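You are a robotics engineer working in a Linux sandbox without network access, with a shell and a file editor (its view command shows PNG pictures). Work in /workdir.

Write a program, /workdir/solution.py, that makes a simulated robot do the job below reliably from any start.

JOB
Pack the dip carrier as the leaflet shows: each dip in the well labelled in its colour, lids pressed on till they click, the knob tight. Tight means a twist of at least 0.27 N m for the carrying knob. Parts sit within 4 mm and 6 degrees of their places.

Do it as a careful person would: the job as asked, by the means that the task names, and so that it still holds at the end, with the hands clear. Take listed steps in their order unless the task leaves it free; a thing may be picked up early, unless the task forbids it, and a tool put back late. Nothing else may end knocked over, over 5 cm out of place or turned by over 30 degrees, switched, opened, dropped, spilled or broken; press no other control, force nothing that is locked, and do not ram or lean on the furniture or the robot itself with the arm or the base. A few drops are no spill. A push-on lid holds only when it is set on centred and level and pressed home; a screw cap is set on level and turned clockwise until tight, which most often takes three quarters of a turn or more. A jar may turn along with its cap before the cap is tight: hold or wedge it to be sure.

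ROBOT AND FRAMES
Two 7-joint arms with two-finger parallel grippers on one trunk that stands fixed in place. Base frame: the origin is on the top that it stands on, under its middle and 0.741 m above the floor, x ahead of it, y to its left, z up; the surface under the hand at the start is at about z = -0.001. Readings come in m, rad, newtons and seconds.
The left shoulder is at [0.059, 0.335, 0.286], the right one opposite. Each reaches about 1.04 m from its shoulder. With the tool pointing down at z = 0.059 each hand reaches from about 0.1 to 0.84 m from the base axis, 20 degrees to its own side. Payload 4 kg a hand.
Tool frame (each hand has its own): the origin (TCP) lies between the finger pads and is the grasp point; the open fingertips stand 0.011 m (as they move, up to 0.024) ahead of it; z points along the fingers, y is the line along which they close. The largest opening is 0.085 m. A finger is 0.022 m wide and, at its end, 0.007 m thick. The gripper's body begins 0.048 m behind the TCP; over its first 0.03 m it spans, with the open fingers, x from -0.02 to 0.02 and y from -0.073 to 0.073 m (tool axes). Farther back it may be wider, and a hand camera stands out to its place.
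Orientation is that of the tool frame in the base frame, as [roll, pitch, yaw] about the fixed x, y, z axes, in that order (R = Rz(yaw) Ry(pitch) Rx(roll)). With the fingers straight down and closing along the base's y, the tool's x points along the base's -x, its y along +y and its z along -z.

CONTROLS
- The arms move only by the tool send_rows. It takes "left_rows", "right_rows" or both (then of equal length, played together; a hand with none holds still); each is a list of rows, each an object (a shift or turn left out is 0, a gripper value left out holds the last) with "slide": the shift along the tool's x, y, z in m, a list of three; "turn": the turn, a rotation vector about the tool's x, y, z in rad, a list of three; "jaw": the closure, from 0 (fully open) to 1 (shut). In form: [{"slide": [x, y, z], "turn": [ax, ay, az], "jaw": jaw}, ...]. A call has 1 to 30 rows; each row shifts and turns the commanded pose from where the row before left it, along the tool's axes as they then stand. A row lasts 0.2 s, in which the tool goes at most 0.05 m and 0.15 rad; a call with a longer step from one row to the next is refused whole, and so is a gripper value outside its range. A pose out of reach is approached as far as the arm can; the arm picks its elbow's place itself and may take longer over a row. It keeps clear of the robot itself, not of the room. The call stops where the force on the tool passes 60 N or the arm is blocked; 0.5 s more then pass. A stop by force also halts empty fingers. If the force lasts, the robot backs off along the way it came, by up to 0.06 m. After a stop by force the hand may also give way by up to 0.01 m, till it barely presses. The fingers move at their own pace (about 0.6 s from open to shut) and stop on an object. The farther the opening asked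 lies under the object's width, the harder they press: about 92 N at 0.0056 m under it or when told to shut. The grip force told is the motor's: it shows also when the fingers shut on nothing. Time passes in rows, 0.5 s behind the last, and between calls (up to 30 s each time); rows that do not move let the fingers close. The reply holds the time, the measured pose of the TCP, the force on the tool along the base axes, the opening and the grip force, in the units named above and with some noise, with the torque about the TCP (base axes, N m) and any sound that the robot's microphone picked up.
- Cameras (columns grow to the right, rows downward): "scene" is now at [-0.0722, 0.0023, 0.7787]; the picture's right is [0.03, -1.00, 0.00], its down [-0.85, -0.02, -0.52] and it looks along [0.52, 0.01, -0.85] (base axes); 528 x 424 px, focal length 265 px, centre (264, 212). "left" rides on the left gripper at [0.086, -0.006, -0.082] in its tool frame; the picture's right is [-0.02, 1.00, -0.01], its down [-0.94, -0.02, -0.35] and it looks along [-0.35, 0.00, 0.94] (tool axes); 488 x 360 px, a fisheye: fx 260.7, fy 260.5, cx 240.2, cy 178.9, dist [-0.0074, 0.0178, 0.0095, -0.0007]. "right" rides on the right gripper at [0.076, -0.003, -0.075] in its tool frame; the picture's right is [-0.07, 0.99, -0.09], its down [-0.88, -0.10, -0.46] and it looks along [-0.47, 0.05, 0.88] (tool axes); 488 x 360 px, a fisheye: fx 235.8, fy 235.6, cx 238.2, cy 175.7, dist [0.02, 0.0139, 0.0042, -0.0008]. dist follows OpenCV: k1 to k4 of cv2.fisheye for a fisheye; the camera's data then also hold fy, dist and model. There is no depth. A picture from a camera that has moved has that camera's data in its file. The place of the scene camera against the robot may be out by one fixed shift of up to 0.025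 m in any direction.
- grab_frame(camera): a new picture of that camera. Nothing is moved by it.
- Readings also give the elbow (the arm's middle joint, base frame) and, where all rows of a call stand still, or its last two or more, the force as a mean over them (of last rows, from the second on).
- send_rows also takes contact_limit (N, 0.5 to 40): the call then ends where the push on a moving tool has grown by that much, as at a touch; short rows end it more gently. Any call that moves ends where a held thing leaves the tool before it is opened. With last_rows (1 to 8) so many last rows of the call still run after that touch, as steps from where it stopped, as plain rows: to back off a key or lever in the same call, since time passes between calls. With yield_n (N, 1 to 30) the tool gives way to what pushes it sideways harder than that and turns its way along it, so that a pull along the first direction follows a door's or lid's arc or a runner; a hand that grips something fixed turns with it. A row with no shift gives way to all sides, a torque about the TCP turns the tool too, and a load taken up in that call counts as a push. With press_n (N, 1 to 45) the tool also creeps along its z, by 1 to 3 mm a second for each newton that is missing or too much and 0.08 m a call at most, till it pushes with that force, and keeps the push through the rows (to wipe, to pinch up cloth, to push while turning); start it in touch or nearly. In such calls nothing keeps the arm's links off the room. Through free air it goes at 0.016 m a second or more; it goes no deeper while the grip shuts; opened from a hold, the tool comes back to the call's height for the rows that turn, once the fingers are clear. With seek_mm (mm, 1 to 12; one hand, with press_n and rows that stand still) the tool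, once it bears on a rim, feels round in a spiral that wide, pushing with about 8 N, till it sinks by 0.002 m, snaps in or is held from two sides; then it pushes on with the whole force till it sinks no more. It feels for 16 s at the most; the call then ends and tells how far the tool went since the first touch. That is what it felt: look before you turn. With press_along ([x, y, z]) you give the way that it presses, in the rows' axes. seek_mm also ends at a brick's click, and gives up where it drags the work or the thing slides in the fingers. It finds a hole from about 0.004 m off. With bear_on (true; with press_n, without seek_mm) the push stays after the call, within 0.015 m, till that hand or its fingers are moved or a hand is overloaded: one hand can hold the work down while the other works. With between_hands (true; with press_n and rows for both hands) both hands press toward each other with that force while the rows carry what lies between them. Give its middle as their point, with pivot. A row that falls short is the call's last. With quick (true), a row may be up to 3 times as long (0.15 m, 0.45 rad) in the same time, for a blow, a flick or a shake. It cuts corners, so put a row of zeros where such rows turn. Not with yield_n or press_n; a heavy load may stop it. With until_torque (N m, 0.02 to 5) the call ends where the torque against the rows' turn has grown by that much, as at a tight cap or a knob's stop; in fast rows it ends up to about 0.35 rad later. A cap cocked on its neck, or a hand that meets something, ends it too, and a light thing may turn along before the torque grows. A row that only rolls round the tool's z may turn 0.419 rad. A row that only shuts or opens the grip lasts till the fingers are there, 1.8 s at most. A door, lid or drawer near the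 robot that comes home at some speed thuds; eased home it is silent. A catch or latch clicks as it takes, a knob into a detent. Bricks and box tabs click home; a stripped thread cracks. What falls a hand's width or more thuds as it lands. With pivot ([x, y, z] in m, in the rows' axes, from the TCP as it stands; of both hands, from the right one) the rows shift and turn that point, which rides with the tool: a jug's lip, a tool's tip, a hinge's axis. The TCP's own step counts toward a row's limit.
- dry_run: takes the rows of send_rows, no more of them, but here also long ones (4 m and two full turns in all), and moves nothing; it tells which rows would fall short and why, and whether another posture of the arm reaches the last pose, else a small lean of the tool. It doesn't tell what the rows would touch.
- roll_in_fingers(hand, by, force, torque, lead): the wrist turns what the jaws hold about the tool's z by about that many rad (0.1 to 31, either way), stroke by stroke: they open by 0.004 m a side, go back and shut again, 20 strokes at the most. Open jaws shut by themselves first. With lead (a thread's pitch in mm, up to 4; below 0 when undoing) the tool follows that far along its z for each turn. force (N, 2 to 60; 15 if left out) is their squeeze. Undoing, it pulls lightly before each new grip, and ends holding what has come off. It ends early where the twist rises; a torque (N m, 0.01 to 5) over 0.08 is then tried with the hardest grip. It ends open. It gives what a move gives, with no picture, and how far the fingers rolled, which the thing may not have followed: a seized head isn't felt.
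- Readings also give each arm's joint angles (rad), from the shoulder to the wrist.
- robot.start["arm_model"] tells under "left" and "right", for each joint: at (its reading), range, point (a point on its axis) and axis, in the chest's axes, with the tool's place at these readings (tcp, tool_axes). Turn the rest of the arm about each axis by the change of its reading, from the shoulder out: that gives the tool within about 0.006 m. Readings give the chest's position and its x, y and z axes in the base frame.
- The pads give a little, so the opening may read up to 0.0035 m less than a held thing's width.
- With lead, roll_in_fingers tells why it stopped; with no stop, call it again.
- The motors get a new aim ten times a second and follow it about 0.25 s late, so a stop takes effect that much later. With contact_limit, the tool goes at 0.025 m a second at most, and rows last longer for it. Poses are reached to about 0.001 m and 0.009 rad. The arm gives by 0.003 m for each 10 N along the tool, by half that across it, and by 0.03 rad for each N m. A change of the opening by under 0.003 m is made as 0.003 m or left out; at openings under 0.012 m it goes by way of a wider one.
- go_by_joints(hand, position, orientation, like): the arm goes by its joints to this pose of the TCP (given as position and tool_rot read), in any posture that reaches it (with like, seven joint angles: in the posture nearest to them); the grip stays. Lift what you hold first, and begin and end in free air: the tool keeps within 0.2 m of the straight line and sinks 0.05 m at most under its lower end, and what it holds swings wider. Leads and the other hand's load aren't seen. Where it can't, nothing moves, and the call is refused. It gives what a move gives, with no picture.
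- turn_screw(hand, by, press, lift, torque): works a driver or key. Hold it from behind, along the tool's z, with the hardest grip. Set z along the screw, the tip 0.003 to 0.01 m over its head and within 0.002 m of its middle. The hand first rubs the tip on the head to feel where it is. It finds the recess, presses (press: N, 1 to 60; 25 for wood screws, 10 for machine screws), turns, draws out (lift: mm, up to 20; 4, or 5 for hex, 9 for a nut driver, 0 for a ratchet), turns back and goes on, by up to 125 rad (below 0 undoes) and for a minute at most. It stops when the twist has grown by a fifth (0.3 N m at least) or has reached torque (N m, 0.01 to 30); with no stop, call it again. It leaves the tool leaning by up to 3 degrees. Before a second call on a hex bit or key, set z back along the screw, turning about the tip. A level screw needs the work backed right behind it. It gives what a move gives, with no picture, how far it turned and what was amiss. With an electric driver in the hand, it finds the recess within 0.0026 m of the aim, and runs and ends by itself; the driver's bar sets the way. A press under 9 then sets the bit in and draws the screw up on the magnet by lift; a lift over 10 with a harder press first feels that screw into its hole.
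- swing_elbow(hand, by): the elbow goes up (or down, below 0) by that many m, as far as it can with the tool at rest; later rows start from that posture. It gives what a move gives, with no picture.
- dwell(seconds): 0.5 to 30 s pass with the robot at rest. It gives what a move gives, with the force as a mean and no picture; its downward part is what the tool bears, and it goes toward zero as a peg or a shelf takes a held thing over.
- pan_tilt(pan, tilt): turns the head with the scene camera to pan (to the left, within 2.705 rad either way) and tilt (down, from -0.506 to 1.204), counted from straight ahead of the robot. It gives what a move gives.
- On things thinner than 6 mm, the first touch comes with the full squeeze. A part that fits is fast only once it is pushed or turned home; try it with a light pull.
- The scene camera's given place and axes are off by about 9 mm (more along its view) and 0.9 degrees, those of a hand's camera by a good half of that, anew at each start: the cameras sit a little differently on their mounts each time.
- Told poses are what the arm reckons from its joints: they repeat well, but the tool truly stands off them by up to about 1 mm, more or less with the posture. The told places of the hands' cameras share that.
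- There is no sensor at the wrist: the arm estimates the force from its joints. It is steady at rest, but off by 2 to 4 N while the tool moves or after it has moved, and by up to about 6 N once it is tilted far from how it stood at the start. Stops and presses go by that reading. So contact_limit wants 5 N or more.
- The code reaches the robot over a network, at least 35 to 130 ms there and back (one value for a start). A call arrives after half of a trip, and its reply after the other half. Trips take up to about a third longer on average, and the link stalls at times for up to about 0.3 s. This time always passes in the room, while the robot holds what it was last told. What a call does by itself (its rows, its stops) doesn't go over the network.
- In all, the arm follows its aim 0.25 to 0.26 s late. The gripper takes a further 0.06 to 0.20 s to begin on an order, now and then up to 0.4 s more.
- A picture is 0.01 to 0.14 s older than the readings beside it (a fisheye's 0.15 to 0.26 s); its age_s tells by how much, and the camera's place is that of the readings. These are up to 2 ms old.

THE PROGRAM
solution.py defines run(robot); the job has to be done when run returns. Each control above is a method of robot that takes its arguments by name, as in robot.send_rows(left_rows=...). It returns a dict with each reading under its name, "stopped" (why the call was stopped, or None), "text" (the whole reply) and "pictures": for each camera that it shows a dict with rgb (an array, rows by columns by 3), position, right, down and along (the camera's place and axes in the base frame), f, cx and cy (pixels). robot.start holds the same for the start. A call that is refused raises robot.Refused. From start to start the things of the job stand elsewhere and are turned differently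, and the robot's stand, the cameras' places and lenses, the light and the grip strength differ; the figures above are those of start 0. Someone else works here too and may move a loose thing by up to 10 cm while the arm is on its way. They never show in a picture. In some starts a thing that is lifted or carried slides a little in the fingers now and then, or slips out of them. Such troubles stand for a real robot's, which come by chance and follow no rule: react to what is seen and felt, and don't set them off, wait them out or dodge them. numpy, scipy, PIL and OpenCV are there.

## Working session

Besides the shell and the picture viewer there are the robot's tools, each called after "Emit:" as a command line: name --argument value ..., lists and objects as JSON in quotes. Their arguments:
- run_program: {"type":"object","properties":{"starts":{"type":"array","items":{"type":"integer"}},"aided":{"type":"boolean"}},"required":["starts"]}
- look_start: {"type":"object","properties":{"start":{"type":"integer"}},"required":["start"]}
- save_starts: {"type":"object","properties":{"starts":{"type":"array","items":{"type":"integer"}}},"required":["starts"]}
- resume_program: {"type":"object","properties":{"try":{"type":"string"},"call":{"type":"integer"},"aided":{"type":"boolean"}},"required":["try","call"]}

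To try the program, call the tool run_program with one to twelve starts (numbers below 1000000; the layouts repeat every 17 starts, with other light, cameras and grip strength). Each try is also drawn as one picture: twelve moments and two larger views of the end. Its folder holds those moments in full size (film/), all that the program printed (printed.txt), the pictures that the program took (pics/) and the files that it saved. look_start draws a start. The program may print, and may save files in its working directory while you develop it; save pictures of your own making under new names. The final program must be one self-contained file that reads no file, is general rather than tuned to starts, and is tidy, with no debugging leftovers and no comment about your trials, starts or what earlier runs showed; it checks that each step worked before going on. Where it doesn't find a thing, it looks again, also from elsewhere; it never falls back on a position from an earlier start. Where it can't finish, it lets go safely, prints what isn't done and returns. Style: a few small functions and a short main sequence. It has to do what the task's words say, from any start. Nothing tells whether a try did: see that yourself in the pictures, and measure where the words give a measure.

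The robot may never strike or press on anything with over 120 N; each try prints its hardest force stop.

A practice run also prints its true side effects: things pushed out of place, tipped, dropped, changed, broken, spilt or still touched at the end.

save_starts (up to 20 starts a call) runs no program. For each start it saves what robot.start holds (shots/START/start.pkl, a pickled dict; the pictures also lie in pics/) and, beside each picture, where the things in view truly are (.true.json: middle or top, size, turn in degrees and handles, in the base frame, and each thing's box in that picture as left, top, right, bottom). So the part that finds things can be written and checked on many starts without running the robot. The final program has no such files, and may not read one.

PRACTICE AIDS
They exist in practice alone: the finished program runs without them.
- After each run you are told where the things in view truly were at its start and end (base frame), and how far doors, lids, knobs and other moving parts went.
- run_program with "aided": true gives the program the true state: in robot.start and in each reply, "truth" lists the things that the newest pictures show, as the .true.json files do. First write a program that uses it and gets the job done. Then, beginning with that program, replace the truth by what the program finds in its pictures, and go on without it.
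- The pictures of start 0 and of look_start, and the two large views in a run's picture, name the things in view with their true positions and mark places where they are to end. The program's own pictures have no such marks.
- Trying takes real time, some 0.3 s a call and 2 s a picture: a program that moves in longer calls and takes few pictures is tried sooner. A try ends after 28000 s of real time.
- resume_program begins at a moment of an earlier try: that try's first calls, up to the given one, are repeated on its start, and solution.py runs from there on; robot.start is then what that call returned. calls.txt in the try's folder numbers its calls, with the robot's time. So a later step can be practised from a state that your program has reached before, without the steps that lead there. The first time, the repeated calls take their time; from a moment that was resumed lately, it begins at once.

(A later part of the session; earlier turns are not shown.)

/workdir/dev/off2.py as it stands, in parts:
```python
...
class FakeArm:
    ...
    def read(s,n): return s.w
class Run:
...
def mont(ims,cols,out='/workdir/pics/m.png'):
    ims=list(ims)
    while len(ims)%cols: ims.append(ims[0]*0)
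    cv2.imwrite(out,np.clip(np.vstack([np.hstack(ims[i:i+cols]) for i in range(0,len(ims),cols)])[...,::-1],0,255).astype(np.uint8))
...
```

```bash
cd /workdir && cat dev/t13.py dev/t14.py dev/t15.py dev/t16.py; ls runs/019_start30; head -c 6000 runs/019_start30/printed.txt
```

```text
exec(open('/workdir/dev/off2.py').read())
out=[]
for name in sys.argv[2:]:
    R=Run(name)
    for tag,n in(('survey',4),('inspect',2)):
        for V in R.groups(tag,n):
            C=V[0].carrier; tab=C.point(None,-CARRIER_THICKNESS)[2]
            mid=np.mean([v.d['p']+v.d['R']@((0.02,0,0.2) if n==4 else (0.04,0,0.09)) for v in V],0); mid[2]=tab; half=0.3 if n==4 else 0.12
            for kind in KINDS:
                P=[fit_part(V,g) for g in spot_parts(V,kind,C.scale,mid,half,(6 if kind in(POT,LID) else 1)+int(50*half))]
                for r,p in enumerate(P):
                    sup=[[v.support(part_outline(p,v)[:,48*c:48*c+48]) for c in range(len(kind.contours))] for v in V]
                    out.append(dict(run=name,tag=tag,i=V[0].i,kind=kind.name,rank=r,top=p.top,axis=p.axis,support=p.support,sup=np.array(sup),err=norm(err(p,V)),lift=p.top[2]-tab-kind.height*C.scale,dc=norm((p.top-C.centre)[:2])/C.scale,dm=norm((p.top-mid)[:2]),
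                      near=min([(norm((p.top-t['centre'])[:2]),k.name) for k in KINDS for t in truths(V,k)])))
pickle.dump(out,open(sys.argv[1],'wb'))
import pickle,numpy as np,glob,itertools
np.set_printoptions(precision=2, suppress=True, linewidth=220)
O=sum((pickle.load(open(f,'rb')) for f in glob.glob('/tmp/c?.pkl')),[])
O=[o for o in O if (o['run'],o['i']) not in [('019_start19',69),('019_start19',34),('019_start19',39),('019_start21',44),('019_start21',82)]]
def agg(s):
    s=np.sort(s)[-3:]; return s.sum()/max(2,(s>0).sum())
for nm,f in(('rim',lambda o:agg(o['sup'][:,0])),('all',lambda o:agg(o['sup'].mean(1)))):
  for o in O: o['s']=f(o)
  K=[]
  for _,g in itertools.groupby(O,key=lambda o:(o['run'],o['i'])):
    kept=[]
    for o in sorted(g,key=lambda o:-o['s']):
        if o['dc']<0.11 and o['lift']<0.016: continue
        if o['lift']<-0.005: continue
        by=[k for k in kept if np.linalg.norm((o['top']-k['top'])[:2])<0.03]
        if not by: kept.append(o)
        elif o['err']<0.006 and by[0]['err']>0.006: print('LOST',o['run'],o['i'],o['kind'],round(o['s'],2),'to',by[0]['kind'],round(by[0]['s'],2),round(by[0]['err'],3),round(o['dc'],3))
    K+=kept
  for tag in('survey','inspect'):
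   for k in('dip','lid','keeper disc','knob'):
    S=[o for o in K if o['tag']==tag and o['kind']==k]; T=[o for o in S if o['err']<0.006 and o['dc']>0.12 and o['dm']<0.25]; F=[o for o in S if o['err']>=0.006 and o['dc']>0.11]
    print(nm,tag,k.ljust(11),'T',np.sort([o['s'] for o in T])[:7],'F',-np.sort([-o['s'] for o in F])[:7])
exec(open('/workdir/dev/off2.py').read())
for name in sys.argv[1:]:
    R=Run(name); print(name,[(V[0].i,int(norm((V[0].camera[0]-V[1].camera[0]))*1e3)) for V in R.groups('inspect',2)])
    for V in R.groups('survey',4)[:2]: print('  ',[tuple((v.camera[0]*1e3).astype(int).tolist()) for v in V])
O=sum((pickle.load(open(f,'rb')) for f in glob.glob('/tmp/c?.pkl')),[])
ims=[]
for o in O:
    if o['err']<0.006 and o['dc']>0.12 and o['support']<0.4 and not any(u['run']==o['run'] and u['i']==o['i'] and u['kind']==o['kind'] and norm(u['top']-o['top'])<.02 and u['support']>o['support'] for u in O):
        print(o['run'],o['tag'],o['i'],o['kind'],'%.2f'%o['support'],'dm %.2f'%o['dm'],o['top'],o['sup'][:,0].round(2))
R=Run('019_start19'); mont([R.D[i]['rgb'] for i in(69,70,20,21,22,23)],3)
exec(open('/workdir/dev/off2.py').read())
import collections
A=collections.defaultdict(list)
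def agg(s):
    s=np.sort(s)[-3:]; return s.sum()/max(min(2,len(s)),(s>0).sum())
for name in sys.argv[1:]:
    R=Run(name)
    for tag,n in(('survey',4),('inspect',2),('move_to_seat',1)):
        for V in R.groups(tag,n):
            C=V[0].carrier
            for t in truths(V,POT):
                c=np.array(t['centre'])
                if norm((c-C.centre)[:2])>0.09: continue
                top=np.append(c[:2],C.point(None,LID.seat)[2])
                if n==1 and norm((V[0].d['p']-c)[:2])>0.02: continue
                if sum(sample(v.free,v.project(ring(top,.028)[0])).mean()>.8 for v in V)<min(n,2): continue
                lid=any(norm((np.array(l['centre'])-c)[:2])<0.01 for l in truths(V,LID))
                p=fit_part(V,Part(LID,C.scale,top),*([(0.001,0.001,0.002,0.1,0.1)] if n==1 else []))
                S=np.array([[v.support(part_outline(p,v)[:,48*k:48*k+48]) for k in range(4)] for v in V])
                A[tag,lid].append([agg(S[:,0]),agg(S.mean(1)),(p.top-top)[2]*1e3,norm((p.top-top)[:2])*1e3,np.degrees(np.arccos(p.axis[2]))])
np.set_printoptions(precision=2)
for k in sorted(A):
    a=np.array(A[k]); print(k,len(a),*[f'{n} {np.percentile(a[:,i],[0,10,50,90,100])}' for i,n in enumerate(('rim','all','dz','dxy','tilt'))],sep='\n     ')
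calls.txt
film
film.png
pics
printed.txt
solution.py
views.pkl
cal left Carrier(centre=array([ 0.4171, -0.1071,  0.0142]), yaw=np.float64(0.7221525869820808), scale=np.float64(1.0733850560392693)) [ 0.0064 -0.0029  0.0052 -0.0072  0.0064  0.0003]
cal right Carrier(centre=array([ 0.4187, -0.1062,  0.0141]), yaw=np.float64(0.7253609649757), scale=np.float64(1.0732886939689716)) [ 0.0025  0.0012 -0.0089 -0.0007  0.0038 -0.0011]
survey v20 [ 0.6094 -0.3161] [('lid', (621, -325, 14), 0.85, 1.2), ('lid', (526, -367, 14), 0.79, 1.3), ('lid', (741, -207, 4), 0.74, 2.5), ('lid', (545, -226, 14), 0.72, 1.5), ('lid', (737, -380, 3), 0.57, 2.7), ('lid', (429, -186, 10), 0.36, 14.9), ('kno', (604, -176, 45), 0.77, 0.4)]
survey v24 [0.2346 0.1001] [('dip', (224, 157, 42), 0.79, 0.3), ('dip', (194, -26, 41), 0.7, 1.7), ('dip', (106, 48, 41), 0.7, 0.6), ('dip', (281, 2, 41), 0.67, 1.6), ('dip', (57, 110, 31), 0.66, 1.3), ('dip', (273, 218, 42), 0.66, 0.7), ('kee', (326, 111, 20), 0.84, 0.5)]
[149 c84 v26] dip well 5 right [ 0.1942 -0.0272  0.0406] tilt 0.0 lean 0.0 cost 0.0 chili d err [-0.8  0.8 -0.2] tilt 0
     grip 0.3 mm 2.6 N
     inhand [-0.3  0.2 -0.7] deg [-0.  -0.2 -0. ] before: err [ 0.2  1.4 -0.3] tilt 0 after: err [-0.   1.   0.4] tilt 0
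     seated True contact -2.0 [ 0.1 -0.1 -0.4] 2.0 chili d err [0.3 1.4 1. ] tilt 0
[186 c113 v31] dip well 3 right [0.282  0.0024 0.0409] tilt 0.0 lean 0.0 cost 0.0 barbecu err [-0.   1.4  0.1] tilt 0
     grip 0.3 mm 1.7 N
     inhand [-0.1 -0.2 -0.4] deg [ 0.2 -0.5 -0. ] before: err [ 0.7  1.2 -0.3] tilt 0 after: err [0.4 1.3 0.1] tilt 0
     seated True contact -0.9 [-0.5  0.4 -2.3] 0.8 barbecu err [-0.4  1.  -1.1] tilt 0
[228 c140 v36] dip well 0 left [0.273  0.2175 0.0432] tilt 0.0 lean -0.1 cost 0.9 mustard err [-1.  -0.5  2.4] tilt 0
     grip -0.2 mm 2.1 N
     inhand [-0.1  0.1  0.9] deg [-0.1  0.2  0. ] before: err [-1.  -1.1  2.1] tilt 0 after: err [-1.1 -1.   1.3] tilt 0
     seated True contact -2.0 [-0.4  0.5 -0.6] 2.7 mustard err [-0.9  0.2  1. ] tilt 0
[270 c167 v41] dip well 1 left [0.1067 0.0486 0.0416] tilt 0.0 lean -0.1 cost 1.1 herb di err [-1.3  0.6  0.8] tilt 0
     grip 0.3 mm 2.5 N
     inhand [-0.3  0.1 -0.4] deg [ 0.2 -0.2 -0. ] before: err [-0.7 -0.4 -0.5] tilt 0 after: err [-0.9 -0.2 -0. ] tilt 0
     seated True contact -0.7 [-0.5 -0.3 -0.5] 0.3 herb di err [-1.5 -0.7  1.1] tilt 0
[310 c196 v46] dip well 4 left [0.2245 0.1559 0.0432] tilt 0.0 lean -0.1 cost 1.2 garlic  err [-0.5 -0.1  2.4] tilt 0
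     grip 0.3 mm 1.5 N
     inhand [-0.1  0.3  0.5] deg [-0.1  0.   0. ] before: err [-0.8 -0.9  1.9] tilt 0 after: err [-1.1 -1.   1.4] tilt 0
     seated True contact -2.0 [-0.3  0.2  0.1] 0.7 garlic  err [-1.4 -0.1  1.7] tilt 0
[353 c223 v51] dip well 2 left [0.0581 0.11   0.0328] tilt 0.0 lean -0.7 cost 5.4 curry d err [-0.9  0.   2. ] tilt 0
     grip 0.6 mm 2.2 N
     inhand [-0.3  0.2 -0.3] deg [ 0.  -0.2 -0. ] before: err [-1.1 -1.4  1. ] tilt 0 after: err [-1.2 -1.2  1.4] tilt 0
     seated True contact -2.0 [-0.2 -0.2  0. ] 0.6 curry d err [-1.5 -0.1  1.7] tilt 0
[410 c259 v56] lid well 4 right [ 0.5261 -0.3667  0.0146] tilt 0.0 lean 0.1 cost 1.0 dip lid err [0.1 1.3 0.4] tilt 0
     grip -0.5 mm 15.7 N
     inhand [ 0.1 -0.1 -0.9] deg [-0.2  0.4 -0. ] before: err [0.3 0.9 0.7] tilt 0 after: err [0.3 0.9 1.6] tilt 0
     seated True contact 0.6 [-0.9  0.5 -2.1] 4.1 dip lid err [0.9 1.3 0.3] tilt 0
[440 c281 v61] lid well 5 right [ 0.6218 -0.3259  0.0146] tilt 0.0 lean -0.1 cost 1.1 dip lid err [0.8 1.1 0.4] tilt 0
     grip 0.1 mm 15.8 N
     inhand [-0.   0.1 -0.8] deg [ 0.3  1.  -0. ] before: err [0.  0.8 1.3] tilt 0 after: err [0.1 0.9 2. ] tilt 0
     seated True contact 0.0 [ 1.2  0.9 -2.4] 3.8 dip lid err [ 0.1  1.  -0.1] tilt 0
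[472 c304 v66] lid well 0 right [ 0.7361 -0.38    0.0046] tilt 0.0 lean 0.0 cost 1.4 dip lid err [0.1 2.  1.3] tilt 0
Looking again, since the fingers closed on no lid.
carrier Carrier(centre=array([ 0.4188, -0.1059,  0.0141]), yaw=np.float64(0.719189430533385), scale=np.float64(1.0732886939689716))
survey v72 [ 0.7363 -0.38  ] [('lid', (741, -207, 4), 0.75, 2.5), ('lid', (545, -226, 14), 0.64, 0.6), ('lid', (738, -376, 4), 0.53, 0.5), ('lid', (645, -450, 12), 0.45, 16.5), ('kno', (603, -175, 45), 0.53, 0.7)]
[531 c351 v74] lid well 0 right [ 0.5452 -0.227   0.0143] tilt 0.0 lean 0.0 cost 1.3 dip lid err [ 0.2  1.  -0. ] tilt 0
     grip -0.5 mm 16.9 N
     inhand [-0.2 -0.  -1.6] deg [ 0.3  1.6 -0. ] before: err [ 0.1  1.4 -0.1] tilt 0 after: err [0.  1.4 1.5] tilt 0
     seated True contact 0.3 [ 0.1  1.8 -1.5] 2.2 dip lid err [-0.3  1.6  0.7] tilt 0
[562 c374 v79] lid well 3 right [ 0.7383 -0.3771  0.0051] tilt 0.0 lean 0.1 cost 1.2 dip lid err [0.3 1.9 1.8] tilt 0
     grip 2.8 mm 1.5 N
     inhand [0. 0. 0.] deg [0. 0. 0.] before: err [-112.9   42.2   55.9] tilt 0 after: err [-112.9   42.2   55.9] tilt 0
Looking again, since the lid is not seen on its seat.
carrier Carrier(centre=array([ 0.4184, -0.1062,  0.0139]), yaw=np.float64(0.719189430533385), scale=np.float64(1.0732886939689716))
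survey v87 [ 0.3627 -0.1567] [('lid', (741, -207, 4), 0.75, 2.5), ('lid', (645, -450, 12), 0.45, 16.5), ('lid', (367, -155, 24), 0.43, 16.6), ('kno', (604, -176, 44), 0.72, 1.2)]
Looking again, since parts have been moved.
carrier Carrier(centre=array([ 0.4189, -0.1056,  0.014 ]), yaw=np.float64(0.719189430533385), scale=np.float64(1.0732886939689716))
survey v94 [ 0.5857 -0.491 ] [('lid', (741, -207, 4), 0.75, 2.5), ('kno', (604, -176, 44), 0.72, 1.2), ('lid', (739, -375, 4), 0.73, 1.9), ('lid', (645, -450, 10), 0.56, 16.7)]
[641 c427 v96] lid well 3 right [ 0.7396 -0.3756  0.0053] tilt 0.0 lean 0.1 cost 1.2 dip lid err [0.6 1.4 2. ] tilt 0
     grip 2.5 mm 2.1 N
     inhand [0. 0. 0.] deg [0. 0. 0.] before: err [-111.8   42.7   57. ] tilt 0 after: err [-111.8   42.7   57. ] tilt 0
Looking again, since the lid is not seen on its seat.
carrier Carrier(centre=array([ 0.4186, -0.106 ,  0.014 ]), yaw=np.float64(0.719189430533385), scale=np.float64(1.0732886939689716))
sur
```

View /workdir/start0/pics/000_scene.png

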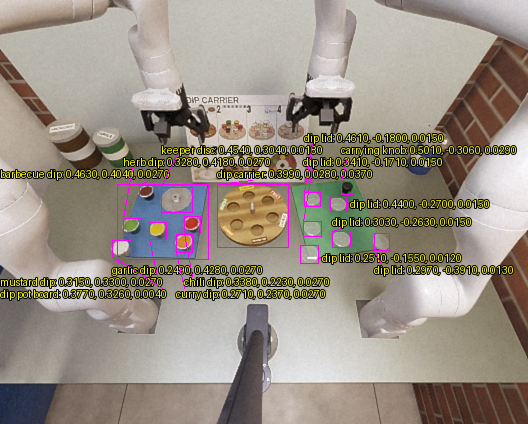

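```bash
cd /workdir && cat > dev/t17.py <<'E'
exec(open('/workdir/dev/off2.py').read())
R=Run('019_start30')
print([(i,d['tag']) for i,d in enumerate(R.D)][60:100])
mont([R.D[i]['rgb'] for i in(16,17,18,19,64,65)],3)
E
python3 dev/t17.py
```

```text
[(60, 'inspect'), (61, 'reach_round<move_to_seat'), (62, 'take_aim<set_on'), (63, 'move_to_seat'), (64, 'inspect'), (65, 'inspect'), (66, 'reach_round<move_to_seat'), (67, 'find_carrier<recover'), (68, 'survey<search'), (69, 'survey<search'), (70, 'survey<search'), (71, 'survey<search'), (72, 'inspect'), (73, 'inspect'), (74, 'reach_round<move_to_seat'), (75, 'take_aim<set_on'), (76, 'move_to_seat'), (77, 'inspect'), (78, 'inspect'), (79, 'reach_round<move_to_seat'), (80, 'take_aim<set_on'), (81, 'move_to_seat'), (82, 'find_carrier<recover'), (83, 'survey<search'), (84, 'survey<search'), (85, 'survey<search'), (86, 'survey<search'), (87, 'inspect'), (88, 'inspect'), (89, 'find_carrier<recover'), (90, 'survey<search'), (91, 'survey<search'), (92, 'survey<search'), (93, 'survey<search'), (94, 'inspect'), (95, 'inspect'), (96, 'reach_round<move_to_seat'), (97, 'take_aim<set_on'), (98, 'move_to_seat'), (99, 'find_carrier<recover')]
```

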